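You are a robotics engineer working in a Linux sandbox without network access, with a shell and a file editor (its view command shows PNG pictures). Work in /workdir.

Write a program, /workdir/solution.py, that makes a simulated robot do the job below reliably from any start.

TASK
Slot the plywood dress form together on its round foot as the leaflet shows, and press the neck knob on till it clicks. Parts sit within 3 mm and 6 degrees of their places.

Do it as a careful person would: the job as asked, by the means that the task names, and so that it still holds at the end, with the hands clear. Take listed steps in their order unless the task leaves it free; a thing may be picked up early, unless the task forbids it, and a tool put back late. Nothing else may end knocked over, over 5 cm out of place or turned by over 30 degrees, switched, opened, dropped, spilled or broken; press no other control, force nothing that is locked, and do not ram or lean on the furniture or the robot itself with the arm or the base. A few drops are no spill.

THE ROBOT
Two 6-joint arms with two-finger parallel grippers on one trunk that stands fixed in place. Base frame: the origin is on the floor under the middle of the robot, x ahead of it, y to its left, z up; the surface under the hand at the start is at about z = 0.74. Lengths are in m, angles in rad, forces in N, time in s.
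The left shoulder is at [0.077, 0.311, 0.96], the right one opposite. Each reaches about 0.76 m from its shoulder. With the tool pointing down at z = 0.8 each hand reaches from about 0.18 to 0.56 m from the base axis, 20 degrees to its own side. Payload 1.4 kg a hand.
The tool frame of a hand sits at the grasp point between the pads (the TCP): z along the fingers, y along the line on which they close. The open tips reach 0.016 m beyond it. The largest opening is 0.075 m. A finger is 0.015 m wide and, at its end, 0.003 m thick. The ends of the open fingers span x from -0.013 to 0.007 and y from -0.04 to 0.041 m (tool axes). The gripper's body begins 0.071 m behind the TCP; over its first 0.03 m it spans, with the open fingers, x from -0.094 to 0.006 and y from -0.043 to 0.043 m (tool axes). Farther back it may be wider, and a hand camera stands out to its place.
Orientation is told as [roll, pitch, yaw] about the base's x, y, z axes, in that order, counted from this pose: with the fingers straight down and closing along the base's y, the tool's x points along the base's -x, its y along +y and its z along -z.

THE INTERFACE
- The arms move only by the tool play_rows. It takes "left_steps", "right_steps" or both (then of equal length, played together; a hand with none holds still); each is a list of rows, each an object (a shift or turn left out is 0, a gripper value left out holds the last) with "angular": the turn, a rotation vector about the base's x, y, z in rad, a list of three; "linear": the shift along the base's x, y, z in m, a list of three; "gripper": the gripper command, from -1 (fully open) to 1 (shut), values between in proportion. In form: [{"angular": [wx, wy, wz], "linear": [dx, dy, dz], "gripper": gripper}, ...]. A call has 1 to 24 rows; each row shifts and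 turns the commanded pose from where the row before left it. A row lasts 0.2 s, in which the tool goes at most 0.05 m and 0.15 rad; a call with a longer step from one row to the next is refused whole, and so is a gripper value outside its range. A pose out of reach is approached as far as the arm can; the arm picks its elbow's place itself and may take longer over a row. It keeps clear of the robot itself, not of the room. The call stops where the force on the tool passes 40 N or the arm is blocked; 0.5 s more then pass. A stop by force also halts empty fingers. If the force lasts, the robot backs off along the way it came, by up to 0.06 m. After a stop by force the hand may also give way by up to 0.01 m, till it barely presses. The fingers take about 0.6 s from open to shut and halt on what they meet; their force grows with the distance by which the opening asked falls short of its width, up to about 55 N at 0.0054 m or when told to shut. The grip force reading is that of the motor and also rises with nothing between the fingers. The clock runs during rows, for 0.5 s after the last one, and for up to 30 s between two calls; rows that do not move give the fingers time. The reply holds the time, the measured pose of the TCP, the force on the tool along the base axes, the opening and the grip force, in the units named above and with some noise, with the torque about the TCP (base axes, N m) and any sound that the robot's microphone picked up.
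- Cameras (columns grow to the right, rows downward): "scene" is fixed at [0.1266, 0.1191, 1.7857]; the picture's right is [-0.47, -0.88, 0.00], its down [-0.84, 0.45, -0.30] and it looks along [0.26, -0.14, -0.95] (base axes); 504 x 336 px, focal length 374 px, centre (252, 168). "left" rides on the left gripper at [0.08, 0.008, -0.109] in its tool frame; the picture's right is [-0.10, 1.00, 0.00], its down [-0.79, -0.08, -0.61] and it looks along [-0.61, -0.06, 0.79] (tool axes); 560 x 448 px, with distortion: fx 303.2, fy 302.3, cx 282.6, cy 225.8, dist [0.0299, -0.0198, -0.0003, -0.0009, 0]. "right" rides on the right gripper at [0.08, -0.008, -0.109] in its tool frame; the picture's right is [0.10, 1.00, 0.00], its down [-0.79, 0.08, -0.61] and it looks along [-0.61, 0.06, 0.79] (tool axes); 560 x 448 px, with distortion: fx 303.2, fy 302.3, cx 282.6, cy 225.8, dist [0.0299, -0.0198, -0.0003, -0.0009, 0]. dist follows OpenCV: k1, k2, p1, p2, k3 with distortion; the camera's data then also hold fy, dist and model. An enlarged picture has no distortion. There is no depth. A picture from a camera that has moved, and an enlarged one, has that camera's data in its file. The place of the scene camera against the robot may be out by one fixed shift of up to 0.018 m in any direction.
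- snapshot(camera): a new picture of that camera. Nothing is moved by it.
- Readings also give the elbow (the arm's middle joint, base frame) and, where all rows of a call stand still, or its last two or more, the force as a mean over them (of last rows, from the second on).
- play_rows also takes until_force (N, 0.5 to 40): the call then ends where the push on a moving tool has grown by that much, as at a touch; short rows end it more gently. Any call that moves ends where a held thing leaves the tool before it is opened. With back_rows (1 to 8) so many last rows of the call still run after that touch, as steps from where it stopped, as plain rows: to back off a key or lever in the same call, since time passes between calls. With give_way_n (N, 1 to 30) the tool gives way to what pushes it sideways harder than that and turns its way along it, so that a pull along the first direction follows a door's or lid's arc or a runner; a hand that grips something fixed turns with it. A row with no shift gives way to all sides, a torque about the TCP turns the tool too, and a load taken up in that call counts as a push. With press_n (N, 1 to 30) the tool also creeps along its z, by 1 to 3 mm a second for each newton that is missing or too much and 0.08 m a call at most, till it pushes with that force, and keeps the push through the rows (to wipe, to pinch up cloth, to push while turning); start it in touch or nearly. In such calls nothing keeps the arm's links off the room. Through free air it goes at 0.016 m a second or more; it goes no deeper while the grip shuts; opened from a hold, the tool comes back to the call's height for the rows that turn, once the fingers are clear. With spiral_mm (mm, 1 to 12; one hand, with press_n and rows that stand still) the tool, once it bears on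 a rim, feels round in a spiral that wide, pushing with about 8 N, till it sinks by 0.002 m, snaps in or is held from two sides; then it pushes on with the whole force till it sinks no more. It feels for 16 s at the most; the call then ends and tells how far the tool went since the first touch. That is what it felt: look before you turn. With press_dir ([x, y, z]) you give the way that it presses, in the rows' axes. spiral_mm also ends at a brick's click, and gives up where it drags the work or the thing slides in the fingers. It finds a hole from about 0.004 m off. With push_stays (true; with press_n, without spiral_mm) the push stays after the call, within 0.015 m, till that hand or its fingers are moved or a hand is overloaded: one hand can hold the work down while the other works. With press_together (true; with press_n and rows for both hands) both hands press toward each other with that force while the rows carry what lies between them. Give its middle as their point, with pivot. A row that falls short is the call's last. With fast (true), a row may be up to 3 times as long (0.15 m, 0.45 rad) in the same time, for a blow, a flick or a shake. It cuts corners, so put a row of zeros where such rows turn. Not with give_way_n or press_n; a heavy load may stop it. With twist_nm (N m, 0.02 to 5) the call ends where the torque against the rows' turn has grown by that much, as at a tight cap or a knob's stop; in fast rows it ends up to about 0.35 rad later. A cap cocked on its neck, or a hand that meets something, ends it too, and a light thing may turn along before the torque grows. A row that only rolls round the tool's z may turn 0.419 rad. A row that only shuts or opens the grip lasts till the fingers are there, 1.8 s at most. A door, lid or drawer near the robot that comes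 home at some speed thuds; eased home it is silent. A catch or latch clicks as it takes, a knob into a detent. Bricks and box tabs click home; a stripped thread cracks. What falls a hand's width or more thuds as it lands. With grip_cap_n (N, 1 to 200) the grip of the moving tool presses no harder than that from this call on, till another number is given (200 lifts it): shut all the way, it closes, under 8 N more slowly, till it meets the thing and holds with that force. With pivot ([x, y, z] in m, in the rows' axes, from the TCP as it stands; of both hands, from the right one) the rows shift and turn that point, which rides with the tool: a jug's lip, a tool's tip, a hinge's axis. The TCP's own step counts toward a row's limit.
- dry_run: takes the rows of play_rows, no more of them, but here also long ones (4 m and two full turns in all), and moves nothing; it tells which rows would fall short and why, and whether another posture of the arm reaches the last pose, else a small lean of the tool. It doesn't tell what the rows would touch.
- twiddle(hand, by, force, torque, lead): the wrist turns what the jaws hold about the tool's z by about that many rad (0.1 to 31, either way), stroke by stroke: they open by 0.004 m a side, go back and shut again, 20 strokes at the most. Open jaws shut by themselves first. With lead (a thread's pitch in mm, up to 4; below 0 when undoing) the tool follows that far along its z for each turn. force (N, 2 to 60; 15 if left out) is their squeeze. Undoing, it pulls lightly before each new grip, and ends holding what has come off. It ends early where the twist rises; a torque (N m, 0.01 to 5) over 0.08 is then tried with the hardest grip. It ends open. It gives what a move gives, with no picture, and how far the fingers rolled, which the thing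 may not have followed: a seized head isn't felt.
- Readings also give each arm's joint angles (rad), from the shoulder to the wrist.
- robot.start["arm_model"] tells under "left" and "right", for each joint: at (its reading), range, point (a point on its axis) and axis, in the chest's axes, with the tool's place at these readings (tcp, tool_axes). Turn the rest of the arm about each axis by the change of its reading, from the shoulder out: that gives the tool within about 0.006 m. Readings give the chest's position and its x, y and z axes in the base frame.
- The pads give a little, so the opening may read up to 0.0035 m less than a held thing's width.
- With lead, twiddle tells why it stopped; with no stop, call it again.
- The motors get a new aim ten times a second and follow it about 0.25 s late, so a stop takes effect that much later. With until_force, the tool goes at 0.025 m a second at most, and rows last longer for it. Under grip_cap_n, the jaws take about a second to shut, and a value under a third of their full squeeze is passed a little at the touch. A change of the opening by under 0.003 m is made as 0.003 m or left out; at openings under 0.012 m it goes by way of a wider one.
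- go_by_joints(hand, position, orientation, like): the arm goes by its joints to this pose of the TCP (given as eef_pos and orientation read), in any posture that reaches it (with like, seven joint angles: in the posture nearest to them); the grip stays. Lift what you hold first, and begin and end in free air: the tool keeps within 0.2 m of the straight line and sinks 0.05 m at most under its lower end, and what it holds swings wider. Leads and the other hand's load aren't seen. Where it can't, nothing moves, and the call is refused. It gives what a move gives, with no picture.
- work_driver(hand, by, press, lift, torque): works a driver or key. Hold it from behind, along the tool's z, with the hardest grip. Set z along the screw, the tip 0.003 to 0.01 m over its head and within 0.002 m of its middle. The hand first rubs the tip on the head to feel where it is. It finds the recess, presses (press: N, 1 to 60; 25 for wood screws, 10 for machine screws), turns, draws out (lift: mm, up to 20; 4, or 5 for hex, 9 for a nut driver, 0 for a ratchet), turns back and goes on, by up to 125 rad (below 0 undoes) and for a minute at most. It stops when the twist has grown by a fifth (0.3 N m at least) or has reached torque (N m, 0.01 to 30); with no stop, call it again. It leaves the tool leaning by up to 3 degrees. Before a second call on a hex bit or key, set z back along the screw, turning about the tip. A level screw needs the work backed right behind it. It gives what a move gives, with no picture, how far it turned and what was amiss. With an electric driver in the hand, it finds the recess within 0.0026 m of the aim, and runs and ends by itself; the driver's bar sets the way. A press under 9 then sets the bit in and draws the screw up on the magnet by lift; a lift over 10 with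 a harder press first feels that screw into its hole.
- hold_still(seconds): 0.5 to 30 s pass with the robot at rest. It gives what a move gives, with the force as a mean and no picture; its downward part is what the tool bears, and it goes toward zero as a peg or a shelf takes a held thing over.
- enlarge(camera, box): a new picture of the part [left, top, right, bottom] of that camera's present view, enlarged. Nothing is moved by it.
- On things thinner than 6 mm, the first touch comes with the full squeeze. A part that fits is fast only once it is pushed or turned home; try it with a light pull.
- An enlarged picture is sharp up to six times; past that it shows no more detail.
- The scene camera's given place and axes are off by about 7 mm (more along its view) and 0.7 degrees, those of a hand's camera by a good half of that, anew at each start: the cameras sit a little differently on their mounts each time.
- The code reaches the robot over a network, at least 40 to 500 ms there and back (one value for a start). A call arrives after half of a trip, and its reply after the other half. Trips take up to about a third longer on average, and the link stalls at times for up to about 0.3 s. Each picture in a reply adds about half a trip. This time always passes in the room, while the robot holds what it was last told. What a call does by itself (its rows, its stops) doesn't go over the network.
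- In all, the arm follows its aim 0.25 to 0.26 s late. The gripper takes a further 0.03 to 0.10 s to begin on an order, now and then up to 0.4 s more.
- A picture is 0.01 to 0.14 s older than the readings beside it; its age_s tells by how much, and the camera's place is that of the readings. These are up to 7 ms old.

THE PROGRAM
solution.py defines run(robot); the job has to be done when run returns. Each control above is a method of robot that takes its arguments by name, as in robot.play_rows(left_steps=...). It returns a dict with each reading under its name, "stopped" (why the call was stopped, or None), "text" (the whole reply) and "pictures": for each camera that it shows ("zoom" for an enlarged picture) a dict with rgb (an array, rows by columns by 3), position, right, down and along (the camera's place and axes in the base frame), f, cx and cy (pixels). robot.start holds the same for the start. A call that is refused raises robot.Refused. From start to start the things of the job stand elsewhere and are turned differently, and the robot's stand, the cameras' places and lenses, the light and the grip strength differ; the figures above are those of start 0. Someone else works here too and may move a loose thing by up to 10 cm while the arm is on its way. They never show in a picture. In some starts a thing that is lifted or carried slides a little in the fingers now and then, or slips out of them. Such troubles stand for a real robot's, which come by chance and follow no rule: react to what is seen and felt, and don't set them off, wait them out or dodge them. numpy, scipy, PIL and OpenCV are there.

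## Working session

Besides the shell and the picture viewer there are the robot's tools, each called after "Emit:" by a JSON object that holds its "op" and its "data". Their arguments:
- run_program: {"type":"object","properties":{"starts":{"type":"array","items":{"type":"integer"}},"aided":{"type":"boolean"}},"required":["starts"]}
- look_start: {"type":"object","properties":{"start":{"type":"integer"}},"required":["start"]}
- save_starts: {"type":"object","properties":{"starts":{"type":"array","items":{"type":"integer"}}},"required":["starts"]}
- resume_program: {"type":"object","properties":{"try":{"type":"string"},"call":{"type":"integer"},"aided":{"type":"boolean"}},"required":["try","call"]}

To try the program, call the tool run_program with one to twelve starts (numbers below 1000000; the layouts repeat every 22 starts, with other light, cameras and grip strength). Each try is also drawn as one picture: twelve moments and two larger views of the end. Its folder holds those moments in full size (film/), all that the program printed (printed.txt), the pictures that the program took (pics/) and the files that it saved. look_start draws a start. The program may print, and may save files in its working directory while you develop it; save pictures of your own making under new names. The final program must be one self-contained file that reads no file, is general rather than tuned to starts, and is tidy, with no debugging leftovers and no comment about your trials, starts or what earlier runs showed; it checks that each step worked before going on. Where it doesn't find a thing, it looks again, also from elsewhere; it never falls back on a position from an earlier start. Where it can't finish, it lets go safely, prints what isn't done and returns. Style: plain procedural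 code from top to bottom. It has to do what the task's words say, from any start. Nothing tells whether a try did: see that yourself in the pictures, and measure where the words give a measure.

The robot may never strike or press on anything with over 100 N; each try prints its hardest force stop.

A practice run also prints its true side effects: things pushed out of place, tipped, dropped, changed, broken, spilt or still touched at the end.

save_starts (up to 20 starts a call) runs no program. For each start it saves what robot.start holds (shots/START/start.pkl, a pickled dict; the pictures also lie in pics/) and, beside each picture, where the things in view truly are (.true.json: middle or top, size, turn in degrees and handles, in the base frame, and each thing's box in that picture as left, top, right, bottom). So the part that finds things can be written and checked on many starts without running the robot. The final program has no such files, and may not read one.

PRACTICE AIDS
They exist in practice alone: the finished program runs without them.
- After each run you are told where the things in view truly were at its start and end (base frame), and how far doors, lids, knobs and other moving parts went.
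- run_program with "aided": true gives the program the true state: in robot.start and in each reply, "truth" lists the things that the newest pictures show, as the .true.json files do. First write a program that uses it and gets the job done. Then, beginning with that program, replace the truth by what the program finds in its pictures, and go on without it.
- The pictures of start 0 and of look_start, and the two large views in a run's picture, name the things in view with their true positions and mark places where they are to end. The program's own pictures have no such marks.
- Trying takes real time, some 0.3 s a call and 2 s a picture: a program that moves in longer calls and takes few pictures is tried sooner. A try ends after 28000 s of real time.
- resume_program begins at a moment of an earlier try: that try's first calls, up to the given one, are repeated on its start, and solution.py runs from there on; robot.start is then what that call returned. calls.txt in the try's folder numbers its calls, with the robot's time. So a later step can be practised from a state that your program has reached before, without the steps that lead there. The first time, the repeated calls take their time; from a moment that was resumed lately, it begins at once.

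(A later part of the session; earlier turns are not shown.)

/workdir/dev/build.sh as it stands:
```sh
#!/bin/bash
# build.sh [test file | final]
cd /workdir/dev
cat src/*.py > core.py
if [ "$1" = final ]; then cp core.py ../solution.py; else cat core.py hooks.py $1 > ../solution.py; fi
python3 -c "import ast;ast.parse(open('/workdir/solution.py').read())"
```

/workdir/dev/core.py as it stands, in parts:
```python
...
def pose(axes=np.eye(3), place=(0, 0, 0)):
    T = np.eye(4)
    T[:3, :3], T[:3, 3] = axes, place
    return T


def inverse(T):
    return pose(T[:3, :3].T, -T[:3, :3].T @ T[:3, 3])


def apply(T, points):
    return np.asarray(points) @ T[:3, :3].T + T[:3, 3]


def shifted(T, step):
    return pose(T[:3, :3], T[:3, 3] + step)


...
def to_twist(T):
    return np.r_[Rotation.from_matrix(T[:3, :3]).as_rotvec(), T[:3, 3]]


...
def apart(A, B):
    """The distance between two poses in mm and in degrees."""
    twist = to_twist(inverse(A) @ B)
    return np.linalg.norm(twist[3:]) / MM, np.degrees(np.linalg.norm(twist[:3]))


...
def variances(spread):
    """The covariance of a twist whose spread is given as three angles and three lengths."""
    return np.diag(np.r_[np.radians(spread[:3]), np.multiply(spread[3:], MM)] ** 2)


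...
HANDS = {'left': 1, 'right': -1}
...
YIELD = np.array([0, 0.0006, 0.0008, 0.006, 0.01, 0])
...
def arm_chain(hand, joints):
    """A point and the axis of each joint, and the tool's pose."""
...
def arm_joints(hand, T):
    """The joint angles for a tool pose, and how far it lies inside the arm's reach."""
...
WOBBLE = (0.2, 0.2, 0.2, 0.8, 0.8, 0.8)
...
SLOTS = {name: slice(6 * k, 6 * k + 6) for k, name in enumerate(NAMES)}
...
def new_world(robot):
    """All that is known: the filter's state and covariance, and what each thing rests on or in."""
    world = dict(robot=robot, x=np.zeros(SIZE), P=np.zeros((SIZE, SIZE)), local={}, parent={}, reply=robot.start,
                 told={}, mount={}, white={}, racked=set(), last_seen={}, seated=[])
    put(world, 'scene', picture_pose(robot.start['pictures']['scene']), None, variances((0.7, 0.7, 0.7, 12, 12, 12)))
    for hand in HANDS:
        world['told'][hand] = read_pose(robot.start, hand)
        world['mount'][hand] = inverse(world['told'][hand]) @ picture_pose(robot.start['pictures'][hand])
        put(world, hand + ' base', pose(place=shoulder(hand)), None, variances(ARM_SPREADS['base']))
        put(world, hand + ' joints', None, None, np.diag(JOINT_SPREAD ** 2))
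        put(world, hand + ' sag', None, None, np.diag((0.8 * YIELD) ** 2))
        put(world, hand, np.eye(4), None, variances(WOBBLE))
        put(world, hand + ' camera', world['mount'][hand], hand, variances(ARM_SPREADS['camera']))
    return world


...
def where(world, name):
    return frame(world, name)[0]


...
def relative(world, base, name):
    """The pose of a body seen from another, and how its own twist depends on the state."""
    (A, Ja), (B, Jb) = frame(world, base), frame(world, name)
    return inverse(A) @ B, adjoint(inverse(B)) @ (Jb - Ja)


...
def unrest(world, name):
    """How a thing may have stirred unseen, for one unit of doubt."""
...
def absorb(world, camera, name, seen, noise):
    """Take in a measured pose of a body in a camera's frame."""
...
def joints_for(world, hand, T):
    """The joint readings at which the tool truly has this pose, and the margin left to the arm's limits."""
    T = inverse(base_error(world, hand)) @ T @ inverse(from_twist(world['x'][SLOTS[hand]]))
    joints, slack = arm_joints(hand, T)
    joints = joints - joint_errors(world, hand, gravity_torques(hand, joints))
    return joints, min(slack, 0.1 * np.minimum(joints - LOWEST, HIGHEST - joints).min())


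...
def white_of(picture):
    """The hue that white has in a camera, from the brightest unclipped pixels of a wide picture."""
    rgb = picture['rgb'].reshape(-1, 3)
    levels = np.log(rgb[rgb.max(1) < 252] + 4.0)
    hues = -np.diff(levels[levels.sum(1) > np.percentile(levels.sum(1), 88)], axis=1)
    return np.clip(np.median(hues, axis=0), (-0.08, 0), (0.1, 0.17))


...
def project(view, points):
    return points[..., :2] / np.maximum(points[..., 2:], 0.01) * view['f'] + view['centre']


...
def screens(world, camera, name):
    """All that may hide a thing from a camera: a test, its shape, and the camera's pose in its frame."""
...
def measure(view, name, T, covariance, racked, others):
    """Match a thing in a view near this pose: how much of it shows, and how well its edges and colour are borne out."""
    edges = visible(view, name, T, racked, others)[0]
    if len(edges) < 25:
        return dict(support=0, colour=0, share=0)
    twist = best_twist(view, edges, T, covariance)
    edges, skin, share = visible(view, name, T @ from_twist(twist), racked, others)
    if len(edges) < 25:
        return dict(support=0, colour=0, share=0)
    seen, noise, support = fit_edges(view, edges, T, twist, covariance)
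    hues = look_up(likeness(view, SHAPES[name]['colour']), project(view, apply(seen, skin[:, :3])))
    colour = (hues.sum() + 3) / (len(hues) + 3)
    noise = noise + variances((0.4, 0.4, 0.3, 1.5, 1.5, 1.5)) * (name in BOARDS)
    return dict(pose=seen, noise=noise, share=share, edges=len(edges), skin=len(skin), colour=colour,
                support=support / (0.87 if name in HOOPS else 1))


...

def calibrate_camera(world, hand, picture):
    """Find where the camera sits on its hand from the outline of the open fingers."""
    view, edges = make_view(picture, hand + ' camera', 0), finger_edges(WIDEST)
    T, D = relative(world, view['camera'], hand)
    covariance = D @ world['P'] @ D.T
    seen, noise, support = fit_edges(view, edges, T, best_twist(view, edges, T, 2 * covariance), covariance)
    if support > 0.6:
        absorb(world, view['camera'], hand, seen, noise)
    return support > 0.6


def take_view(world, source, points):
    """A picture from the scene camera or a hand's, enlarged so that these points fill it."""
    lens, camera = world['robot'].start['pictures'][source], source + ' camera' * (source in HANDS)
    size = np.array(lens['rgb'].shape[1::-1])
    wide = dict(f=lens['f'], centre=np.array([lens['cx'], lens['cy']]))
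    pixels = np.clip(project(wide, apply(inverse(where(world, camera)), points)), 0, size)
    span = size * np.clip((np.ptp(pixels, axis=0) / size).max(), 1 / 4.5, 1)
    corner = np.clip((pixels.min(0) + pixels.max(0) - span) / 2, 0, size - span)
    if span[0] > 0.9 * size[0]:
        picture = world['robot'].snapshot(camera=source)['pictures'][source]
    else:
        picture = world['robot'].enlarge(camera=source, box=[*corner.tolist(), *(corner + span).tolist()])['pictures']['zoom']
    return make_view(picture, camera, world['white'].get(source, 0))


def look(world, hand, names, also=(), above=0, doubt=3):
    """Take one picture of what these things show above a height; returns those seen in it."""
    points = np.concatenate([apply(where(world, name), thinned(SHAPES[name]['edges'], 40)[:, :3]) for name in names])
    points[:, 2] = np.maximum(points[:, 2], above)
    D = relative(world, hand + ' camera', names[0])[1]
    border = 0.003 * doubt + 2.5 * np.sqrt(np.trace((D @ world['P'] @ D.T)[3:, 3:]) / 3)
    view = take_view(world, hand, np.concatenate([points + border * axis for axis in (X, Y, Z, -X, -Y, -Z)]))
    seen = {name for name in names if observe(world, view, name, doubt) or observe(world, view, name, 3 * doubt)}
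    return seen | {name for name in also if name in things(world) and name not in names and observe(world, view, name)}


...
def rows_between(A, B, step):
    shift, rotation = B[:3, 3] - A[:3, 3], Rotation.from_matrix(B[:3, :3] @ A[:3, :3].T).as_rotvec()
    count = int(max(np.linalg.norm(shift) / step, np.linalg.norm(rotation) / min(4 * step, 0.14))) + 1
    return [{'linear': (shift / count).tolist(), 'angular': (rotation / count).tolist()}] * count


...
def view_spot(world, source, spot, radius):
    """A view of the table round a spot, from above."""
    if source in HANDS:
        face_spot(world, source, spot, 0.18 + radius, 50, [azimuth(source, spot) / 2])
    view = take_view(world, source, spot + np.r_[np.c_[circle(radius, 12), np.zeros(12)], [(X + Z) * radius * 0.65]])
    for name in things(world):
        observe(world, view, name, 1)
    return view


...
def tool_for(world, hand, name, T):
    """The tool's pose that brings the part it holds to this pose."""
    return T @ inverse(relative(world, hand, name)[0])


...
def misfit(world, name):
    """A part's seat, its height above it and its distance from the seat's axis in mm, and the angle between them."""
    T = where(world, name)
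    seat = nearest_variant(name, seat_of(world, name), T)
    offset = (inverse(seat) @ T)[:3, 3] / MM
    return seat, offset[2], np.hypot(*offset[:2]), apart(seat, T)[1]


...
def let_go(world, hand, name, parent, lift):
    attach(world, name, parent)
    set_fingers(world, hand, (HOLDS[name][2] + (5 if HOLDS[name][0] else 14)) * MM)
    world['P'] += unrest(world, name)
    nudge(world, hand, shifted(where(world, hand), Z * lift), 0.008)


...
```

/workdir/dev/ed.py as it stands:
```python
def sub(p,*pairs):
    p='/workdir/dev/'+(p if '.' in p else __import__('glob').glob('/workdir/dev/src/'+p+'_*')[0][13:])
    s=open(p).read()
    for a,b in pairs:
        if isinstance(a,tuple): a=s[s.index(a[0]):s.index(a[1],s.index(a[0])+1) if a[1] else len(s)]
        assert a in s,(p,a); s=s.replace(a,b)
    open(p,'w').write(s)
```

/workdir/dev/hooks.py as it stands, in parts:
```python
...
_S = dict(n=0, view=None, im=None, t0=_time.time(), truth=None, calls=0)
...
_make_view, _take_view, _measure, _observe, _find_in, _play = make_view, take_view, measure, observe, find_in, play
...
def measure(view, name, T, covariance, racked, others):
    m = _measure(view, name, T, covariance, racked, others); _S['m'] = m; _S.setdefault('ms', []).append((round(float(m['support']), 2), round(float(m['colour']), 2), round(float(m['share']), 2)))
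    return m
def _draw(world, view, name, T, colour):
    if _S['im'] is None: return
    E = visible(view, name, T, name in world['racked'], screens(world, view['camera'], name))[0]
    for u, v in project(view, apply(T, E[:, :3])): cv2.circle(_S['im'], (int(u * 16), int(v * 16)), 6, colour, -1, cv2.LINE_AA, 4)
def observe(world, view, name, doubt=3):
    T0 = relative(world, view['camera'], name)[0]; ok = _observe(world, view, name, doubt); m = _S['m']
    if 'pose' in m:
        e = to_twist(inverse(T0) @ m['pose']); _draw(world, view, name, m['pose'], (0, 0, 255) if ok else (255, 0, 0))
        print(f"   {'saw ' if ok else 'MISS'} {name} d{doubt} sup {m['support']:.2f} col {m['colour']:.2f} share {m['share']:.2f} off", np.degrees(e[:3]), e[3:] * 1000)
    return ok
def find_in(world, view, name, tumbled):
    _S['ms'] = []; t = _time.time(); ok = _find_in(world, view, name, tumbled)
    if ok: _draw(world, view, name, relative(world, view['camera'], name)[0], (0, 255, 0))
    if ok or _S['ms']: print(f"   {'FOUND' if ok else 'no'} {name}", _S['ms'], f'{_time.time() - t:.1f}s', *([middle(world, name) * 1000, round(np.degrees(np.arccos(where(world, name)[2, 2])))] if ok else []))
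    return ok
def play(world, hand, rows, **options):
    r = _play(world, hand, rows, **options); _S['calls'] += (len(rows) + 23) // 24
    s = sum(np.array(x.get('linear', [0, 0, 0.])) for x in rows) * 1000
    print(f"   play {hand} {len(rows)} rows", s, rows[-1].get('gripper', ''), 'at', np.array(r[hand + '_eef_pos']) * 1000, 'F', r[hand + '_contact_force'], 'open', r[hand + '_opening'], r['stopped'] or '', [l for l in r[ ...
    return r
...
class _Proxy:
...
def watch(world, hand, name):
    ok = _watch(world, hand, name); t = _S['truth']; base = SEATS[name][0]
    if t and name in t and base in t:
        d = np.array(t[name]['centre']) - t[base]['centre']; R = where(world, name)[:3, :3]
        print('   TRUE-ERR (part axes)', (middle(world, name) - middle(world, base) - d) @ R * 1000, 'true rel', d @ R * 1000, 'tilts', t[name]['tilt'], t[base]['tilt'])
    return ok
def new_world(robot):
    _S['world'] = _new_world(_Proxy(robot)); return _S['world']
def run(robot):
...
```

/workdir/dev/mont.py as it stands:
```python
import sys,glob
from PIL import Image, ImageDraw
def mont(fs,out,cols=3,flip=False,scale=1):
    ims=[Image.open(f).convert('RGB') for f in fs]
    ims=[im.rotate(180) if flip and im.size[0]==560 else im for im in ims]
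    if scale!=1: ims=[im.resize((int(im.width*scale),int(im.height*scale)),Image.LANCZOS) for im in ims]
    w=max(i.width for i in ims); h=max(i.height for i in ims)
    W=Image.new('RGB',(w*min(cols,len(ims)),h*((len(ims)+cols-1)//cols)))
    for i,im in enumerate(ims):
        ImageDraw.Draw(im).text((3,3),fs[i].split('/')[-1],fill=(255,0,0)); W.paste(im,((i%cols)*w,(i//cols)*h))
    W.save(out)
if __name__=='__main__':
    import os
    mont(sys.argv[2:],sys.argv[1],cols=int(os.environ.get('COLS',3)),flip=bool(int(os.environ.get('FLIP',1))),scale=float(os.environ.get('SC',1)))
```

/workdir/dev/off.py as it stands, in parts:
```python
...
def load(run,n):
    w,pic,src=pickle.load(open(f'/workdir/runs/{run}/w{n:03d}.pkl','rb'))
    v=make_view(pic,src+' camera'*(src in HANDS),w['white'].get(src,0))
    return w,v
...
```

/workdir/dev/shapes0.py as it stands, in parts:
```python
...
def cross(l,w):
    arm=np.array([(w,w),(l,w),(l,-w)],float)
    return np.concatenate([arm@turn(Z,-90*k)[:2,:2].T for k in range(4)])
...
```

```bash
cd /workdir/dev; python3 - <<'EOF'
from ed import sub
sub('e',(("def observe(world","def calibrate_camera"),'''def take_in(world, camera, name, match):
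    """Take in a match unless it is too surprising; only a plain one may show that the thing has stirred."""
    Q, (T, D) = unrest(world, name), relative(world, camera, name)
    for hand in set(HANDS) & {world['parent'][camera]} - {world['parent'][name]}:
        Q[SLOTS[hand], SLOTS[hand]] += variances(WOBBLE) / 2
    surprise = to_twist(inverse(T) @ match['pose'])
    plain = match['share'] > 0.4 and match['support'] > 0.7 and match['colour'] > 0.2
    for stir in (0.07, 0.3, 1, 3, 10)[:5 if plain else 2]:
        P = world['P'] + stir ** 2 * Q
        if surprise @ np.linalg.solve(D @ P @ D.T + match['noise'], surprise) < 16:
            world['P'] = P
            absorb(world, camera, name, match['pose'], match['noise'])
            return True
    return False


def observe(world, view, name, doubts=(0.7, 3)):
    """Measure a known thing in a view, searching ever wider, and take it in; true if it was seen."""
    camera, Q, matches = view['camera'], unrest(world, name), []
    (T, D), others = relative(world, camera, name), screens(world, camera, name)
    for doubt in doubts:
        matches.append(measure(view, name, T, D @ (world['P'] + doubt ** 2 * Q) @ D.T, name in world['racked'], others))
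        if matches[-1]['support'] > 0.84 or not matches[-1]['share']:
            break
    return any(match['support'] > 0.62 and take_in(world, camera, name, match)
               for match in sorted(matches, key=lambda match: -match['support']))


'''),
("""    lens, camera = world['robot'].start['pictures'][source], source + ' camera' * (source in HANDS)
    size = np.array(lens['rgb'].shape[1::-1])
    wide = dict(f=lens['f'], centre=np.array([lens['cx'], lens['cy']]))
    pixels = np.clip(project(wide, apply(inverse(where(world, camera)), points)), 0, size)
""","""    lens, camera = world['lens'][source], source + ' camera' * (source in HANDS)
    size = lens['size']
    pixels = np.clip(project(lens, apply(inverse(where(world, camera)), points)), 0, size)
"""),
("world['white'].get(source, 0))","lens['white'])"),
("def look(world, hand, names, also=(), above=0, doubt=3):","def look(world, hand, names, also=(), above=0):"),
("0.003 * doubt + 2.5","0.009 + 2.5"),
("if observe(world, view, name, doubt) or observe(world, view, name, 3 * doubt)}","if observe(world, view, name, (0.7, 3, 9))}"),
(", edges=len(edges), skin=len(skin), colour=colour,\n                support",", skin=len(skin), colour=colour,\n                support"),
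)
sub('d',("white={}","lens={}"))
sub('g',("        observe(world, view, name, 1)\n","        observe(world, view, name)\n"),
(("    for hand in HANDS:\n        picture = world['robot'].start","    for hand in HANDS:\n        travel"),
"""    for source in ('scene', *HANDS):
        picture = world['robot'].start['pictures'][source]
        world['lens'][source] = dict(f=picture['f'], centre=np.array([picture['cx'], picture['cy']]),
                                     size=np.array(picture['rgb'].shape[1::-1]), white=white_of(picture))
        if source in HANDS and not calibrate_camera(world, source, picture):
            print(f'the {source} camera could not be calibrated')
"""))
sub('hooks.py',(("def observe(world","def find_in"),'''_take_in = take_in
def take_in(world, camera, name, match):
    _S['m'] = match; return _take_in(world, camera, name, match)
def observe(world, view, name, doubts=(0.7, 3)):
    _S['ms'] = []; T0 = relative(world, view['camera'], name)[0]; ok = _observe(world, view, name, doubts); m = _S['m']
    if 'pose' in m:
        e = to_twist(inverse(T0) @ m['pose']); _draw(world, view, name, m['pose'], (0, 0, 255) if ok else (255, 0, 0))
        print(f"   {'saw ' if ok else 'MISS'} {name} n{len(_S['ms'])} sup {m['support']:.2f} col {m['colour']:.2f} share {m['share']:.2f} off", np.degrees(e[:3]), e[3:] * 1000)
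    return ok
'''),
("def new_world(robot):\n",'''def _resume(robot, run, n=None):
    world = _pk.load(open(f'/workdir/runs/{run}/' + (f'w{n:03d}.pkl' if n else 'wend.pkl'), 'rb'))
    world = world[0] if n else world
    world['robot'] = _Proxy(robot); _S['world'] = world; _S['n'] = 500
    if 'lens' not in world:
        world['lens'] = {s: dict(f=374. if s == 'scene' else 303.2, centre=np.array((252., 168) if s == 'scene' else (282.6, 225.8)), size=np.array((504, 336) if s == 'scene' else (560, 448)), white=world['white'][s]) for s in world['white']}
    return world
def new_world(robot):
'''))
sub('off.py',("w['white'].get(src,0))","w['lens'][src]['white'] if 'lens' in w else w['white'].get(src,0))"))
EOF
tail -5 ../runs/015_start0/calls.txt | cut -c1-200
cat > t8.py <<'EOF'
def _test(robot):
    world = _resume(robot, '015_start0'); hand, name = 'right', 'knob'
    for k in range(12):
        r = play(world, hand, [{'linear': [0, 0, -0.0015]}] * 2 + [{}] * 2)
        if k == 0: print(r['text'])
        watch(world, hand, name); print('PRESS', k, np.array(misfit(world, name)[1:]), 'tool', r['right_orientation'], 'wide tilt', np.degrees(where(world, 'wide bodice')[:2, 2]), 'hidden', world['x'][SLOTS[hand]][3:] * 1000)
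        if 'click' in r['text'] or r['stopped']: print(r['text']); break
EOF
./build.sh t8.py
```

```text
380 787.8 s enlarge
381 788.9 s enlarge
382 790.9 s play_rows
383 791.4 s enlarge
384 792.5 s enlarge
```

Emit:
{"op": "resume_program", "data": {"try": "015_start0", "call": 384, "aided": true}}

```text
start 0: the program ran to its end; ended at 841 s after 36 calls; force stops 0; side effects: df knob is still touched; picture: runs/016_start0/film.png
truly, at the start (base frame, m): weighted round foot middle [0.468, 0.033, 0.751], turned 66.0 degrees; short skirt panel middle [0.46, 0.295, 0.799], turned -95.0 degrees; tall skirt panel middle [0.615, 0.282, 0.811], turned -95.0 degrees; wide bodice panel middle [0.544, 0.338, 0.792], turned -95.0 degrees; narrow bodice panel middle [0.536, 0.237, 0.78], turned -95.0 degrees; large hoop middle [0.615, -0.211, 0.758], turned -91.0 degrees; middle hoop middle [0.474, -0.261, 0.758], turned -91.0 degrees; small hoop middle [0.505, -0.134, 0.758], turned -91.0 degrees; neck knob middle [0.547, -0.323, 0.761], turned -170.0 degrees; cardboard base middle [0.566, -0.428, 0.745], turned 91.0 degrees; dress panel board middle [0.52, 0.29, 0.75], turned -95.0 degrees; dress hoop board middle [0.545, -0.2, 0.748], turned -91.0 degrees
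truly, at the end (base frame, m): weighted round foot middle [0.47, 0.032, 0.751], turned 84.0 degrees; short skirt panel middle [0.471, 0.034, 0.802], turned -96.0 degrees; tall skirt panel middle [0.471, 0.034, 0.814], turned 174.0 degrees; wide bodice panel middle [0.476, 0.039, 0.897], turned -95.0 degrees; narrow bodice panel middle [0.481, 0.04, 0.909], turned 173.0 degrees; large hoop middle [0.47, 0.033, 0.781], turned 13.0 degrees; middle hoop middle [0.472, 0.034, 0.807], turned -47.0 degrees; small hoop middle [0.472, 0.035, 0.831], turned -54.0 degrees; neck knob middle [0.48, 0.041, 0.945], turned -104.0 degrees; dress hoop board middle [0.545, -0.2, 0.748], turned -91.0 degrees; dress panel board middle [0.52, 0.29, 0.75], turned -95.0 degrees; dress form leaflet middle [0.81, 0.019, 0.873], turned -91.0 degrees
 1.00 col 0.31 share 0.06 off [-0.01 -0.13 -0.17] [ 0.1  -0.13  0.12]
   saw  narrow bodice n1 sup 0.96 col 0.61 share 0.36 off [ 0.13  0.2  -0.35] [-0.27 -0.12  0.16]
   TRUE-ERR (part axes) [-1.33  0.26  0.55] true rel [ 7.21 -3.47 46.58] tilts 4 8
PRESS 9 [ 2.29  0.43 10.6 ] tool [0.065, -0.797, 0.555] wide tilt [5.68 3.93] hidden [-0.52 -0.07  0.2 ]
   play right 4 rows [ 0.  0. -3.]  at [472.3  43.5 957.8] F [-1.2, 0.3, 6.4] open 0.0243   
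-- view 521 left f=1055 call 32 t=336
   saw  knob n3 sup 0.84 col 0.74 share 0.49 off [-0.8   0.93  1.57] [-0.23 -0.84  0.24]
   saw  wide bodice n1 sup 0.99 col 0.99 share 0.34 off [0.52 0.45 0.3 ] [ 0.27 -0.    0.11]
   saw  tall skirt n1 sup 0.98 col 0.81 share 0.08 off [-0.   -0.47  0.59] [1.1  0.78 0.1 ]
   saw  narrow bodice n1 sup 0.96 col 0.97 share 0.51 off [-0.22  0.24 -0.17] [-0.41  1.7   1.48]
-- view 522 right f=539 call 33 t=337
   saw  knob n1 sup 0.89 col 0.59 share 0.77 off [-0.08 -0.1   0.03] [ 0.44 -0.23 -0.16]
   saw  wide bodice n1 sup 1.00 col 0.93 share 0.45 off [0.21 0.36 1.  ] [0.03 0.21 0.13]
   saw  tall skirt n1 sup 0.96 col 0.33 share 0.05 off [-0.04 -0.01 -0.02] [0.02 0.05 0.09]
   saw  narrow bodice n1 sup 0.96 col 0.55 share 0.40 off [ 0.09  0.12 -0.41] [-0.27 -0.17  0.18]
   TRUE-ERR (part axes) [-0.2   0.68  0.51] true rel [ 6.62 -4.1  46.57] tilts 4 8
PRESS 10 [ 2.35  0.44 11.52] tool [0.066, -0.804, 0.553] wide tilt [6.08 4.23] hidden [-0.73 -0.27  0.24]
   play right 4 rows [ 0.  0. -3.]  at [472.9  44.  957.8] F [-0.8, 0.0, 6.2] open 0.0243   
-- view 523 left f=1054 call 35 t=341
   saw  knob n1 sup 0.90 col 0.90 share 0.45 off [ 0.02  0.37 -0.18] [-0.18 -0.13  0.26]
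   saw  wide bodice n1 sup 0.98 col 0.97 share 0.34 off [0.07 0.07 0.54] [ 0.37 -0.5   0.01]
   saw  tall skirt n1 sup 0.98 col 0.82 share 0.08 off [-0.08 -0.18  0.46] [0.81 0.56 0.07]
   saw  narrow bodice n1 sup 0.99 col 0.98 share 0.51 off [ 0.13 -0.28  0.31] [0.01 0.96 0.58]
-- view 524 right f=539 call 36 t=342
   saw  knob n1 sup 0.88 col 0.60 share 0.75 off [ 0.04 -0.11  0.07] [ 0.44 -0.17 -0.16]
   saw  wide bodice n1 sup 1.00 col 0.98 share 0.45 off [0.06 0.21 0.87] [-0.11  0.07  0.16]
   saw  narrow bodice n1 sup 0.97 col 0.68 share 0.36 off [ 0.01  0.06 -0.26] [-0.05  0.03  0.17]
   TRUE-ERR (part axes) [-0.37  0.87 -0.35] true rel [ 7.15 -4.34 47.48] tilts 5 8
PRESS 11 [ 2.47  0.24 12.36] tool [0.068, -0.815, 0.552] wide tilt [6.24 4.39] hidden [-0.75 -0.32  0.12]
views 524 calls 36 real 343 sim 839.0
```

```bash
cd /workdir/runs/016_start0; grep -vE "^   (saw|MISS)|^--" printed.txt | cut -c1-220; FLIP=0 COLS=4 SC=0.7 python3 ../../dev/mont.py /tmp/m.png v501.jpg v505.jpg v511.jpg v523.jpg v502.jpg v506.jpg v512.jpg v524.jpg
```

```text
   play right 4 rows [ 0.  0. -3.]  at [463.8  35.9 962.4] F [-0.2, 0.5, 0.3] open 0.0243   
time_s: 794.5
left_eef_pos: [0.4439, 0.146, 1.0347]
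left_orientation: [0.056, -0.775, -1.449]
left_contact_force: [0.0, 0.1, -1.1]
left_mean force: [-1.21, 0.08, -0.54]
left_wrist_torque: [0.01, -0.01, 0.02]
left_opening: 0.0745
left_finger_force: 0.0
left_joint angles: [0.192, 0.291, 0.0, 1.36, 1.129, 0.867, -1.1]
left_elbow: [0.1538, 0.2821, 1.2129]
right_eef_pos: [0.4638, 0.0359, 0.9624]
right_orientation: [0.052, -0.731, 0.562]
right_contact_force: [-0.2, 0.5, 0.3]
right_mean force: [0.16, -0.01, 0.36]
right_wrist_torque: [0.05, 0.01, 0.01]
right_opening: 0.0243
right_finger_force: 54.7
right_joint angles: [0.698, 0.497, 0.0, 1.4, 0.513, 1.609, 0.101]
right_elbow: [0.1721, -0.2059, 1.192]
right joints allow a turn about the tool's z of: [1.92, -2.094]
chest position: [-0.0, 0.0001, 0.9601]
chest axes: [[1.0, 0.0, 0.0], [0.0, 1.0, 0.0], [0.0, 0.0, 1.0]]
   TRUE-ERR (part axes) [-0.3   0.09  0.36] true rel [-0.11 -0.14 52.  ] tilts 0 0
PRESS 0 [6.86 0.16 0.38] tool [0.052, -0.731, 0.562] wide tilt [-0.23 -0.16] hidden [0.04 0.2  0.21]
   play right 4 rows [ 0.  0. -3.]  at [463.6  36.3 959.1] F [0.0, 0.4, 0.6] open 0.0243   
   TRUE-ERR (part axes) [-0.24  0.07 -0.03] true rel [-0.14 -0.16 49.  ] tilts 0 0
PRESS 1 [3.47 0.15 0.4 ] tool [0.052, -0.731, 0.562] wide tilt [-0.2  -0.15] hidden [-0.09 -0.07  0.21]
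   play right 4 rows [ 0.  0. -3.]  at [464.2  36.3 957.7] F [0.2, -0.2, 0.9] open 0.0243   
   TRUE-ERR (part axes) [ 0.19 -0.18 -0.25] true rel [-0.07 -0.21 48.  ] tilts 0 0
PRESS 2 [2.25 0.41 0.38] tool [0.052, -0.733, 0.562] wide tilt [-0.15 -0.18] hidden [-0.19 -0.02  0.17]
   play right 4 rows [ 0.  0. -3.]  at [466.1  38.2 957.2] F [0.6, 1.0, 1.4] open 0.0243   
   TRUE-ERR (part axes) [0.16 0.42 0.03] true rel [ 0.98 -1.35 46.98] tilts 1 2
PRESS 3 [1.54 0.45 1.76] tool [0.054, -0.747, 0.562] wide tilt [0.78 0.48] hidden [-0.19 -0.1   0.22]
   play right 4 rows [ 0.  0. -3.]  at [466.9  38.6 957.2] F [0.4, 0.0, 1.6] open 0.0243   
   TRUE-ERR (part axes) [-0.65 -0.06 -0.  ] true rel [ 2.22 -0.96 46.96] tilts 1 3
PRESS 4 [1.51 0.17 2.91] tool [0.056, -0.754, 0.56] wide tilt [1.48 0.77] hidden [-0.25 -0.02  0.16]
   play right 4 rows [ 0.  0. -3.]  at [468.2  40.  957.6] F [0.9, 0.9, 3.0] open 0.0243   
   TRUE-ERR (part axes) [-1.01 -0.19  0.16] true rel [ 4.06 -1.58 46.88] tilts 2 5
PRESS 5 [1.72 0.84 4.58] tool [0.058, -0.764, 0.558] wide tilt [2.26 1.45] hidden [-0.48 -0.09  0.18]
   play right 4 rows [ 0.  0. -3.]  at [470.2  41.6 957.8] F [0.9, 0.4, 4.5] open 0.0243   
   TRUE-ERR (part axes) [-0.76  0.25  0.35] true rel [ 5.16 -2.71 46.78] tilts 3 7
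PRESS 6 [1.99 0.56 7.63] tool [0.061, -0.778, 0.557] wide tilt [4.02 2.81] hidden [-0.55 -0.11  0.12]
   play right 4 rows [ 0.  0. -3.]  at [470.7  42.  957.8] F [0.3, -0.8, 4.0] open 0.0243   
   TRUE-ERR (part axes) [-0.4  -0.01  0.47] true rel [ 5.5  -2.86 46.73] tilts 3 7
PRESS 7 [2.2  0.38 9.32] tool [0.063, -0.787, 0.557] wide tilt [5.06 3.47] hidden [-0.62 -0.1   0.18]
   play right 4 rows [ 0.  0. -3.]  at [471.3  42.2 958. ] F [-0.2, 0.7, 5.1] open 0.0243   
   TRUE-ERR (part axes) [-0.16 -0.1   0.47] true rel [ 5.64 -2.96 46.71] tilts 4 7
PRESS 8 [2.25 0.41 9.95] tool [0.063, -0.791, 0.555] wide tilt [5.4  3.72] hidden [-0.46 -0.01  0.24]
   play right 4 rows [ 0.  0. -3.]  at [471.7  42.6 957.9] F [0.7, 0.3, 4.1] open 0.0243   
   TRUE-ERR (part axes) [-1.33  0.26  0.55] true rel [ 7.21 -3.47 46.58] tilts 4 8
PRESS 9 [ 2.29  0.43 10.6 ] tool [0.065, -0.797, 0.555] wide tilt [5.68 3.93] hidden [-0.52 -0.07  0.2 ]
   play right 4 rows [ 0.  0. -3.]  at [472.3  43.5 957.8] F [-1.2, 0.3, 6.4] open 0.0243   
   TRUE-ERR (part axes) [-0.2   0.68  0.51] true rel [ 6.62 -4.1  46.57] tilts 4 8
PRESS 10 [ 2.35  0.44 11.52] tool [0.066, -0.804, 0.553] wide tilt [6.08 4.23] hidden [-0.73 -0.27  0.24]
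   play right 4 rows [ 0.  0. -3.]  at [472.9  44.  957.8] F [-0.8, 0.0, 6.2] open 0.0243   
   TRUE-ERR (part axes) [-0.37  0.87 -0.35] true rel [ 7.15 -4.34 47.48] tilts 5 8
PRESS 11 [ 2.47  0.24 12.36] tool [0.068, -0.815, 0.552] wide tilt [6.24 4.39] hidden [-0.75 -0.32  0.12]
views 524 calls 36 real 343 sim 839.0
```

View /tmp/m.png

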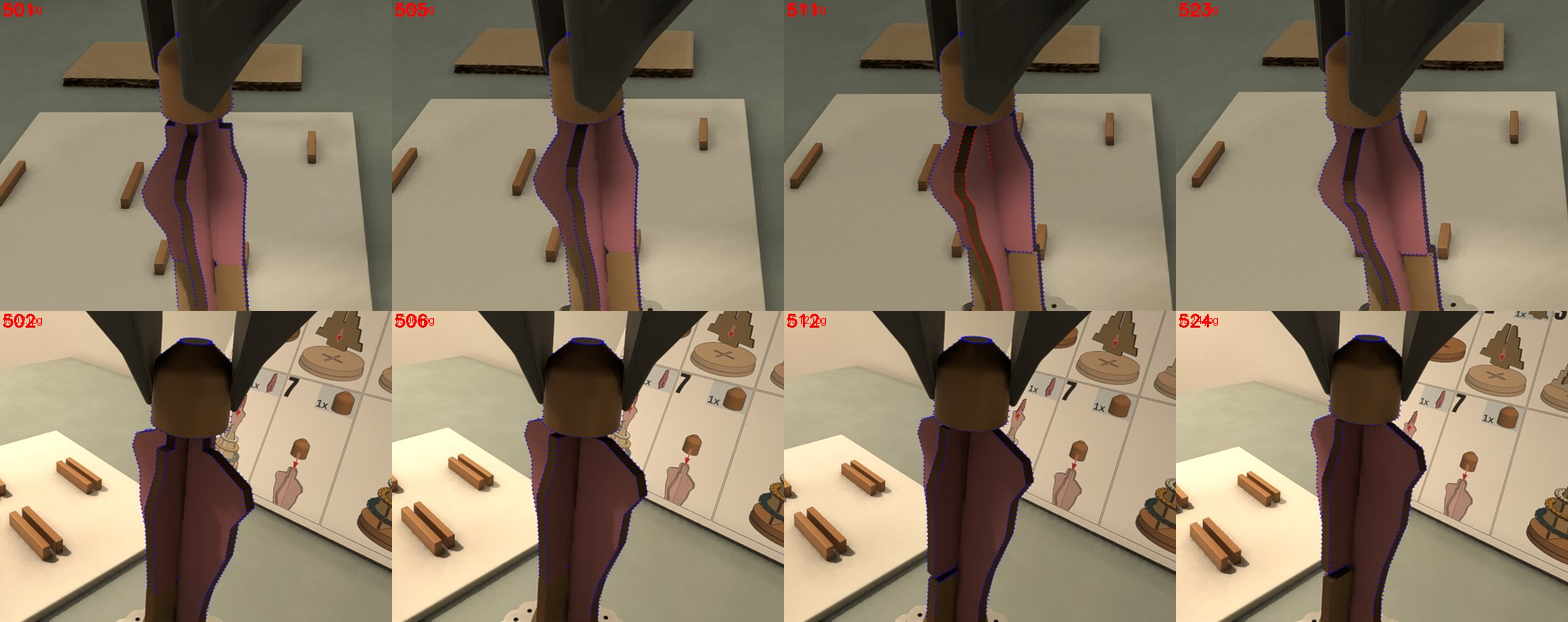

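```bash
cd /workdir/dev; cat > t8.py <<'EOF'
def _test(robot):
    world = _resume(robot, '015_start0'); hand, name = 'right', 'knob'
    K = np.array([80, 80, 80, 10, 10, 10.])
    play(world, hand, [{'linear': [0, 0, -0.0015]}] * 5)
    watch(world, hand, name)
    seat = misfit(world, name)[0]
    goal = tool_for(world, hand, name, seat @ pose(place=Z * 0.002))
    joints = joints_for(world, hand, goal)[0]
    points, axes, _ = arm_chain(hand, joints)
    levers = (np.cross(apply(arm_chain(hand, joints)[2], relative(world, hand, name)[0][:3, 3]) - points, Z) * axes).sum(1)
    print('levers', levers * 1000)
    order = start = arm_joints(hand, world['told'][hand])[0]; L = []
    for force in range(2, 40, 2):
        told = world['told'][hand]
        aim = arm_chain(hand, joints - YIELD * levers * force)[2]
        aim = shifted(aim, Z * (told[2, 3] - aim[2, 3]))
        step = -levers * 2 / K + 0.7 * (arm_joints(hand, aim)[0] - arm_joints(hand, told)[0])
        r = play(world, hand, rows_between(arm_chain(hand, order)[2], arm_chain(hand, order + step)[2], 0.004) + [{}] * 2)
        order = order + step
        L.append((order - start, arm_joints(hand, world['told'][hand])[0], r['right_mean force'], r['right_wrist_torque']))
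        world['P'][SLOTS[hand], SLOTS[hand]] += variances(WOBBLE)
        watch(world, hand, name); print('PRESS', force, np.array(misfit(world, name)[1:]), 'tool', r['right_orientation'], 'wide tilt', np.degrees(where(world, 'wide bodice')[:2, 2]), 'hidden', world['x'][SLOTS[hand]][3:] * 1000, 'F', r['right_mean force'])
        if 'click' in r['text'] or r['stopped']: print(r['text']); break
    _pk.dump(L, open('L.pkl', 'wb'))
    poses = [arm_chain(hand, q)[2] for q in np.linspace(order, start, 20)]
    play(world, hand, [row for A, B in zip(poses, poses[1:]) for row in rows_between(A, B, 0.02)])
    watch(world, hand, name); print('EASED', np.array(misfit(world, name)[1:]))
    let_go(world, hand, name, 'wide bodice', 0.04); world['seated'].append(name)
    watch(world, hand, name); print('SEATED', np.array(misfit(world, name)[1:]))
EOF
./build.sh t8.py
```

```text
(no output)
```

Emit:
{"op": "resume_program", "data": {"try": "015_start0", "call": 384, "aided": true}}

```text
start 0: the program ran to its end; ended at 855 s after 40 calls; force stops 0; side effects: none; picture: runs/017_start0/film.png
truly, at the start (base frame, m): weighted round foot middle [0.468, 0.033, 0.751], turned 66.0 degrees; short skirt panel middle [0.46, 0.295, 0.799], turned -95.0 degrees; tall skirt panel middle [0.615, 0.282, 0.811], turned -95.0 degrees; wide bodice panel middle [0.544, 0.338, 0.792], turned -95.0 degrees; narrow bodice panel middle [0.536, 0.237, 0.78], turned -95.0 degrees; large hoop middle [0.615, -0.211, 0.758], turned -91.0 degrees; middle hoop middle [0.474, -0.261, 0.758], turned -91.0 degrees; small hoop middle [0.505, -0.134, 0.758], turned -91.0 degrees; neck knob middle [0.547, -0.323, 0.761], turned -170.0 degrees; cardboard base middle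 [0.566, -0.428, 0.745], turned 91.0 degrees; dress panel board middle [0.52, 0.29, 0.75], turned -95.0 degrees; dress hoop board middle [0.545, -0.2, 0.748], turned -91.0 degrees
truly, at the end (base frame, m): weighted round foot middle [0.506, 0.062, 0.751], turned 88.0 degrees; short skirt panel middle [0.528, 0.092, 0.813], turned -91.0 degrees; tall skirt panel middle [0.528, 0.092, 0.825], turned 179.0 degrees; wide bodice panel middle [0.528, 0.092, 0.908], turned -92.0 degrees; narrow bodice panel middle [0.659, -0.017, 0.748], turned 3.0 degrees; large hoop middle [0.529, 0.092, 0.792], turned 26.0 degrees; middle hoop middle [0.532, 0.089, 0.831], turned -30.0 degrees; small hoop middle [0.529, 0.09, 0.846], turned -40.0 degrees; neck knob middle [0.66, 0.017, 0.754], turned 36.0 degrees; dress panel board middle [0.52, 0.29, 0.75], turned -95.0 degrees; dress form leaflet middle [0.81, 0.019, 0.873], turned -91.0 degrees; dress hoop board middle [0.545, -0.2, 0.748], turned -91.0 degrees
opening: 0.0745
left_finger_force: 0.1
left_joint angles: [0.192, 0.293, 0.0, 1.356, 1.133, 0.866, -1.1]
left_elbow: [0.154, 0.282, 1.2129]
right_eef_pos: [0.4656, 0.0361, 0.9569]
right_orientation: [0.058, -0.743, 0.553]
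right_contact_force: [0.4, 0.9, 1.3]
right_mean force: [-0.22, -0.04, 17.99]
right_wrist_torque: [0.03, -0.07, -0.03]
right_opening: 0.0243
right_finger_force: 55.1
right_joint angles: [0.696, 0.496, 0.0, 1.429, 0.471, 1.609, 0.105]
right_elbow: [0.1723, -0.2069, 1.1919]
right joints allow a turn about the tool's z of: [1.92, -2.094]
chest position: [-0.0, 0.0001, 0.9601]
chest axes: [[1.0, 0.0, 0.0], [0.0, 1.0, 0.0], [0.0, 0.0, 1.0]]
stops so far: 1
stopped in row 6 (right hand): the arm was blocked; the commanded pose is now the measured one
   play right 19 rows [ 74.12  61.24 109.07]  at [ 532.    92.  1053.9] F [0.9, -0.5, -0.4] open 0.0243  ['stops so far: 1'] ['stops so far']
-- view 523 left f=610 call 35 t=55
   saw  knob n1 sup 0.88 col 0.78 share 0.55 off [ 0.8   2.09 -1.07] [-1.3  -1.44 -0.34]
   MISS wide bodice n3 sup 0.01 col 1.00 share 1.00 off [-10.98  -2.07  -2.33] [-4.55 21.92  1.12]
   MISS tall skirt n2 sup 0.42 col 0.24 share 0.07 off [ 0.63 -1.4   3.41] [ 2.97  0.34 -0.09]
   MISS narrow bodice n2 sup 0.25 col 0.06 share 0.82 off [-7.92 -3.66  5.27] [-4.24 17.82  2.31]
-- view 524 right f=303 call 36 t=56
   saw  knob n3 sup 0.81 col 0.69 share 0.83 off [ 1.27  6.4  -7.89] [-2.06  0.68  0.44]
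   TRUE-ERR (part axes) [ 74.88 -14.74 -20.28] true rel [ 52.81 -26.72 115.48] tilts 21 0
EASED [92.15 96.36 20.89]
   play right 1 rows [0. 0. 0.] -0.06666666666666665 at [ 532.7   92.2 1054.7] F [0.6, 0.4, 0.3] open 0.0402  ['heard: thud, thud', 'stops so far: 1'] ['heard', 'stops so far']
   play right 5 rows [ 0.04 -0.42 39.94]  at [ 532.9   91.1 1097.2] F [-3.9, -3.2, -1.0] open 0.0402  ['stops so far: 1'] ['stops so far']
-- view 525 left f=572 call 39 t=59
   MISS wide bodice n3 sup 0.00 col 1.00 share 1.00 off [-9.82 -0.37  5.58] [-0.86 21.09  0.33]
   MISS tall skirt n2 sup 0.24 col 0.21 share 0.09 off [ 0.12 -0.56  4.26] [ 0.92  0.26 -0.01]
   MISS narrow bodice n2 sup 0.24 col 0.06 share 0.87 off [-8.06 -3.56  5.52] [-4.38 17.71  2.52]
-- view 526 right f=303 call 40 t=60
   MISS knob n3 sup 0.62 col 0.23 share 1.00 off [ 9.01  2.   -3.07] [-10.4  -34.64 -16.29]
   TRUE-ERR (part axes) [177.06  89.94 259.7 ] true rel [ -49.36 -131.4  -164.5 ] tilts 80 0
SEATED [92.15 96.36 20.89]
views 526 calls 40 real 60 sim 853.0
```

```bash
cd /workdir/runs/017_start0; grep -vE "^   (saw|MISS)|^--|^(left|chest)" printed.txt | cut -c1-220
```

```text
   play right 5 rows [ 0.   0.  -7.5]  at [464.   35.8 958.3] F [-0.1, 0.2, 0.4] open 0.0243   
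   TRUE-ERR (part axes) [-0.17  0.04  0.42] true rel [-0.07 -0.12 48.  ] tilts 0 0
levers [   0.   -508.97 -383.51 -132.76    0.76    2.24]
   play right 6 rows [ -6.47  -5.42 -13.23]  at [463.6  35.4 956.1] F [-0.4, 0.7, 2.3] open 0.0243   
   TRUE-ERR (part axes) [-0.11 -0.64 -0.08] true rel [-0.62  0.76 47.  ] tilts 0 0
PRESS 2 [1.42 0.52 0.45] tool [0.052, -0.73, 0.562] wide tilt [-0.13 -0.2 ] hidden [-0.77  0.16 -0.16] F [-1.15, -0.91, 1.95]
   play right 6 rows [ -6.79  -5.62 -12.73]  at [463.3  35.4 955.3] F [-0.3, -0.4, 3.7] open 0.0243   
   TRUE-ERR (part axes) [-0.71  0.19 -0.22] true rel [-0.26 -0.11 47.  ] tilts 0 0
PRESS 4 [1.28 0.66 0.59] tool [0.052, -0.728, 0.562] wide tilt [-0.14 -0.22] hidden [-1.29 -0.18 -0.52] F [-0.87, -0.56, 3.85]
   play right 6 rows [ -7.16  -6.09 -12.19]  at [462.3  35.6 954.9] F [4.1, 3.3, 6.5] open 0.0243   
   TRUE-ERR (part axes) [0.14 0.54 0.66] true rel [-1.17 -0.53 45.99] tilts 0 0
PRESS 6 [1.17 0.65 0.66] tool [0.056, -0.728, 0.562] wide tilt [-0.15 -0.27] hidden [-1.94 -1.11 -0.37] F [0.67, 0.78, 6.12]
   play right 6 rows [ -7.04  -6.68 -11.59]  at [462.3  34.  953.9] F [0.6, 1.0, 7.5] open 0.0243   
   TRUE-ERR (part axes) [-0.98  0.07  0.68] true rel [-0.76  0.17 45.99] tilts 0 0
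PRESS 8 [1.21 0.92 1.44] tool [0.054, -0.723, 0.562] wide tilt [-0.21 -0.44] hidden [-2.8  -0.3  -0.96] F [0.42, 0.17, 7.99]
   play right 6 rows [ -7.53  -6.02 -11.08]  at [461.6  32.1 952.5] F [-3.3, -1.7, 8.5] open 0.0243   
   TRUE-ERR (part axes) [-0.2   0.51  0.64] true rel [-1.7  -0.29 45.98] tilts 0 0
PRESS 10 [1.16 0.89 1.76] tool [0.054, -0.716, 0.56] wide tilt [-0.4  -0.59] hidden [-4.15  0.63 -1.55] F [-0.88, 0.19, 8.93]
   play right 6 rows [ -7.46  -5.16 -10.72]  at [460.5  33.1 951.6] F [-0.3, -0.5, 10.4] open 0.0243   
   TRUE-ERR (part axes) [0.05 0.51 0.55] true rel [-1.69 -0.4  45.98] tilts 0 0
PRESS 12 [1.06 0.74 1.57] tool [0.051, -0.708, 0.562] wide tilt [-0.34 -0.44] hidden [-5.41 -0.45 -1.58] F [-0.96, -0.69, 11.05]
   play right 6 rows [ -7.24  -6.16 -10.39]  at [460.7  32.6 951. ] F [0.3, -0.3, 14.0] open 0.0243   
   TRUE-ERR (part axes) [0.02 0.44 0.38] true rel [-1.53 -0.46 45.98] tilts 0 0
PRESS 14 [0.89 0.75 1.33] tool [0.05, -0.71, 0.562] wide tilt [-0.31 -0.42] hidden [-5.76 -0.11 -1.73] F [-0.02, 0.23, 13.34]
   play right 6 rows [-7.85 -6.23 -9.7 ]  at [460.3  33.  949.1] F [-0.4, 0.5, 14.2] open 0.0243  ['heard: snap'] ['heard']
   TRUE-ERR (part axes) [0.68 0.43 0.54] true rel [-1.42 -0.54 44.99] tilts 0 0
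PRESS 16 [0.04 0.18 1.1 ] tool [0.05, -0.709, 0.564] wide tilt [-0.29 -0.3 ] hidden [-6.87 -0.31 -2.11] F [-0.66, -0.42, 14.46]
   play right 6 rows [-8.07 -6.85 -9.05]  at [460.4  32.6 948.6] F [1.0, 0.6, 17.5] open 0.0243   
   TRUE-ERR (part axes) [0.44 0.45 0.46] true rel [-1.36 -0.47 44.99] tilts 0 0
PRESS 18 [-0.04  0.39  0.99] tool [0.054, -0.707, 0.56] wide tilt [-0.26 -0.27] hidden [-7.03 -0.05 -2.42] F [0.7, 0.56, 16.84]
   play right 6 rows [-8.51 -7.01 -8.4 ]  at [465.6  36.1 956.9] F [0.4, 0.9, 1.3] open 0.0243 stopped in row 6 (right hand): the arm was blocked; the commanded pose is now the measured one ['stops so far: 1', 'stopped i
   TRUE-ERR (part axes) [-1.56  0.53  0.54] true rel [ 0.74 -0.49 44.99] tilts 0 1
PRESS 20 [0.03 0.91 0.77] tool [0.058, -0.743, 0.553] wide tilt [-0.39 -0.96] hidden [-2.18  0.67 -1.69] F [-0.22, -0.04, 17.99]
time_s: 839.8
right_eef_pos: [0.4656, 0.0361, 0.9569]
right_orientation: [0.058, -0.743, 0.553]
right_contact_force: [0.4, 0.9, 1.3]
right_mean force: [-0.22, -0.04, 17.99]
right_wrist_torque: [0.03, -0.07, -0.03]
right_opening: 0.0243
right_finger_force: 55.1
right_joint angles: [0.696, 0.496, 0.0, 1.429, 0.471, 1.609, 0.105]
right_elbow: [0.1723, -0.2069, 1.1919]
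right joints allow a turn about the tool's z of: [1.92, -2.094]
stops so far: 1
stopped in row 6 (right hand): the arm was blocked; the commanded pose is now the measured one
   play right 19 rows [ 74.12  61.24 109.07]  at [ 532.    92.  1053.9] F [0.9, -0.5, -0.4] open 0.0243  ['stops so far: 1'] ['stops so far']
   TRUE-ERR (part axes) [ 74.88 -14.74 -20.28] true rel [ 52.81 -26.72 115.48] tilts 21 0
EASED [92.15 96.36 20.89]
   play right 1 rows [0. 0. 0.] -0.06666666666666665 at [ 532.7   92.2 1054.7] F [0.6, 0.4, 0.3] open 0.0402  ['heard: thud, thud', 'stops so far: 1'] ['heard', 'stops so far']
   play right 5 rows [ 0.04 -0.42 39.94]  at [ 532.9   91.1 1097.2] F [-3.9, -3.2, -1.0] open 0.0402  ['stops so far: 1'] ['stops so far']
   TRUE-ERR (part axes) [177.06  89.94 259.7 ] true rel [ -49.36 -131.4  -164.5 ] tilts 80 0
SEATED [92.15 96.36 20.89]
views 526 calls 40 real 60 sim 853.0
```

```bash
cd /workdir/dev; python3 - <<'EOF'
import pickle,numpy as np
from off import *
L=pickle.load(open('../runs/017_start0/L.pkl','rb'))
q0=L[0][1]
np.set_printoptions(precision=3)
for d,q,F,M in L:
    A=arm_chain('right',q0+d)[2]; B=arm_chain('right',q)[2]
    print(q0+d-q,apart(A,B),F)
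EOF
cat > t8.py <<'EOF'
def _test(robot):
    world = _resume(robot, '015_start0'); hand, name = 'right', 'knob'
    K = np.array([80, 80, 80, 10, 10, 10.])
    play(world, hand, [{'linear': [0, 0, -0.0015]}] * 5)
    watch(world, hand, name)
    seat = misfit(world, name)[0]
    goal = tool_for(world, hand, name, seat @ pose(place=Z * 0.002))
    joints = joints_for(world, hand, goal)[0]
    points, axes, _ = arm_chain(hand, joints)
    levers = (np.cross(apply(arm_chain(hand, joints)[2], relative(world, hand, name)[0][:3, 3]) - points, Z) * axes).sum(1)
    for top, per, still in ((18, 2, 0), (21, 2, 0), (24, 2, 0), (28, 2, 0), (18, 2, 12), (21, 1, 0), (21, 2, 3)):
        start = arm_joints(hand, world['told'][hand])[0]
        poses = [arm_chain(hand, start - levers * f * (1 / K + YIELD))[2] for f in np.linspace(0, top, top // per + 1)]
        rows = [row for A, B in zip(poses, poses[1:]) for row in rows_between(A, B, 0.05)]
        print('TRY', top, per, still, len(rows))
        r = play(world, hand, rows + [{}] * still)
        if not r['stopped']: play(world, hand, [{k: np.negative(v).tolist() for k, v in row.items()} for row in rows[::-1]])
        watch(world, hand, name); print('EASED', np.array(misfit(world, name)[1:]), 'wide tilt', np.degrees(where(world, 'wide bodice')[:2, 2]))
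EOF
./build.sh t8.py
```

```text
[-0.001  0.01   0.014  0.023 -0.002  0.   ] (np.float64(15.708745549404961), np.float64(2.7288980366767652)) [-1.15, -0.91, 1.95]
[-0.002  0.02   0.026  0.049 -0.005  0.   ] (np.float64(30.410012736221365), np.float64(5.416826173565114)) [-0.87, -0.56, 3.85]
[-0.003  0.034  0.032  0.079 -0.003  0.   ] (np.float64(45.11951312140787), np.float64(8.270193026539456)) [0.67, 0.78, 6.12]
[-0.002  0.047  0.038  0.106 -0.003  0.001] (np.float64(58.769681134171414), np.float64(10.9371365532259)) [0.42, 0.17, 7.99]
[ 0.001  0.061  0.043  0.13  -0.001  0.002] (np.float64(71.25543854689482), np.float64(13.407061199624328)) [-0.88, 0.19, 8.93]
[-0.001  0.07   0.06   0.143 -0.004  0.   ] (np.float64(84.41729157431878), np.float64(15.638994972687042)) [-0.96, -0.69, 11.05]
[-0.001  0.082  0.069  0.167 -0.006  0.   ] (np.float64(97.8900692863079), np.float64(18.234277264440042)) [-0.02, 0.23, 13.34]
[-0.002  0.094  0.075  0.196 -0.007  0.001] (np.float64(110.24845207921803), np.float64(20.852569377665645)) [-0.66, -0.42, 14.46]
[-0.001  0.105  0.085  0.22  -0.005 -0.001] (np.float64(123.52265057783126), np.float64(23.508506736257484)) [0.7, 0.56, 16.84]
[-0.     0.124  0.1    0.271 -0.009 -0.004] (np.float64(147.47988333128632), np.float64(28.376370242422695)) [-0.22, -0.04, 17.99]
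```

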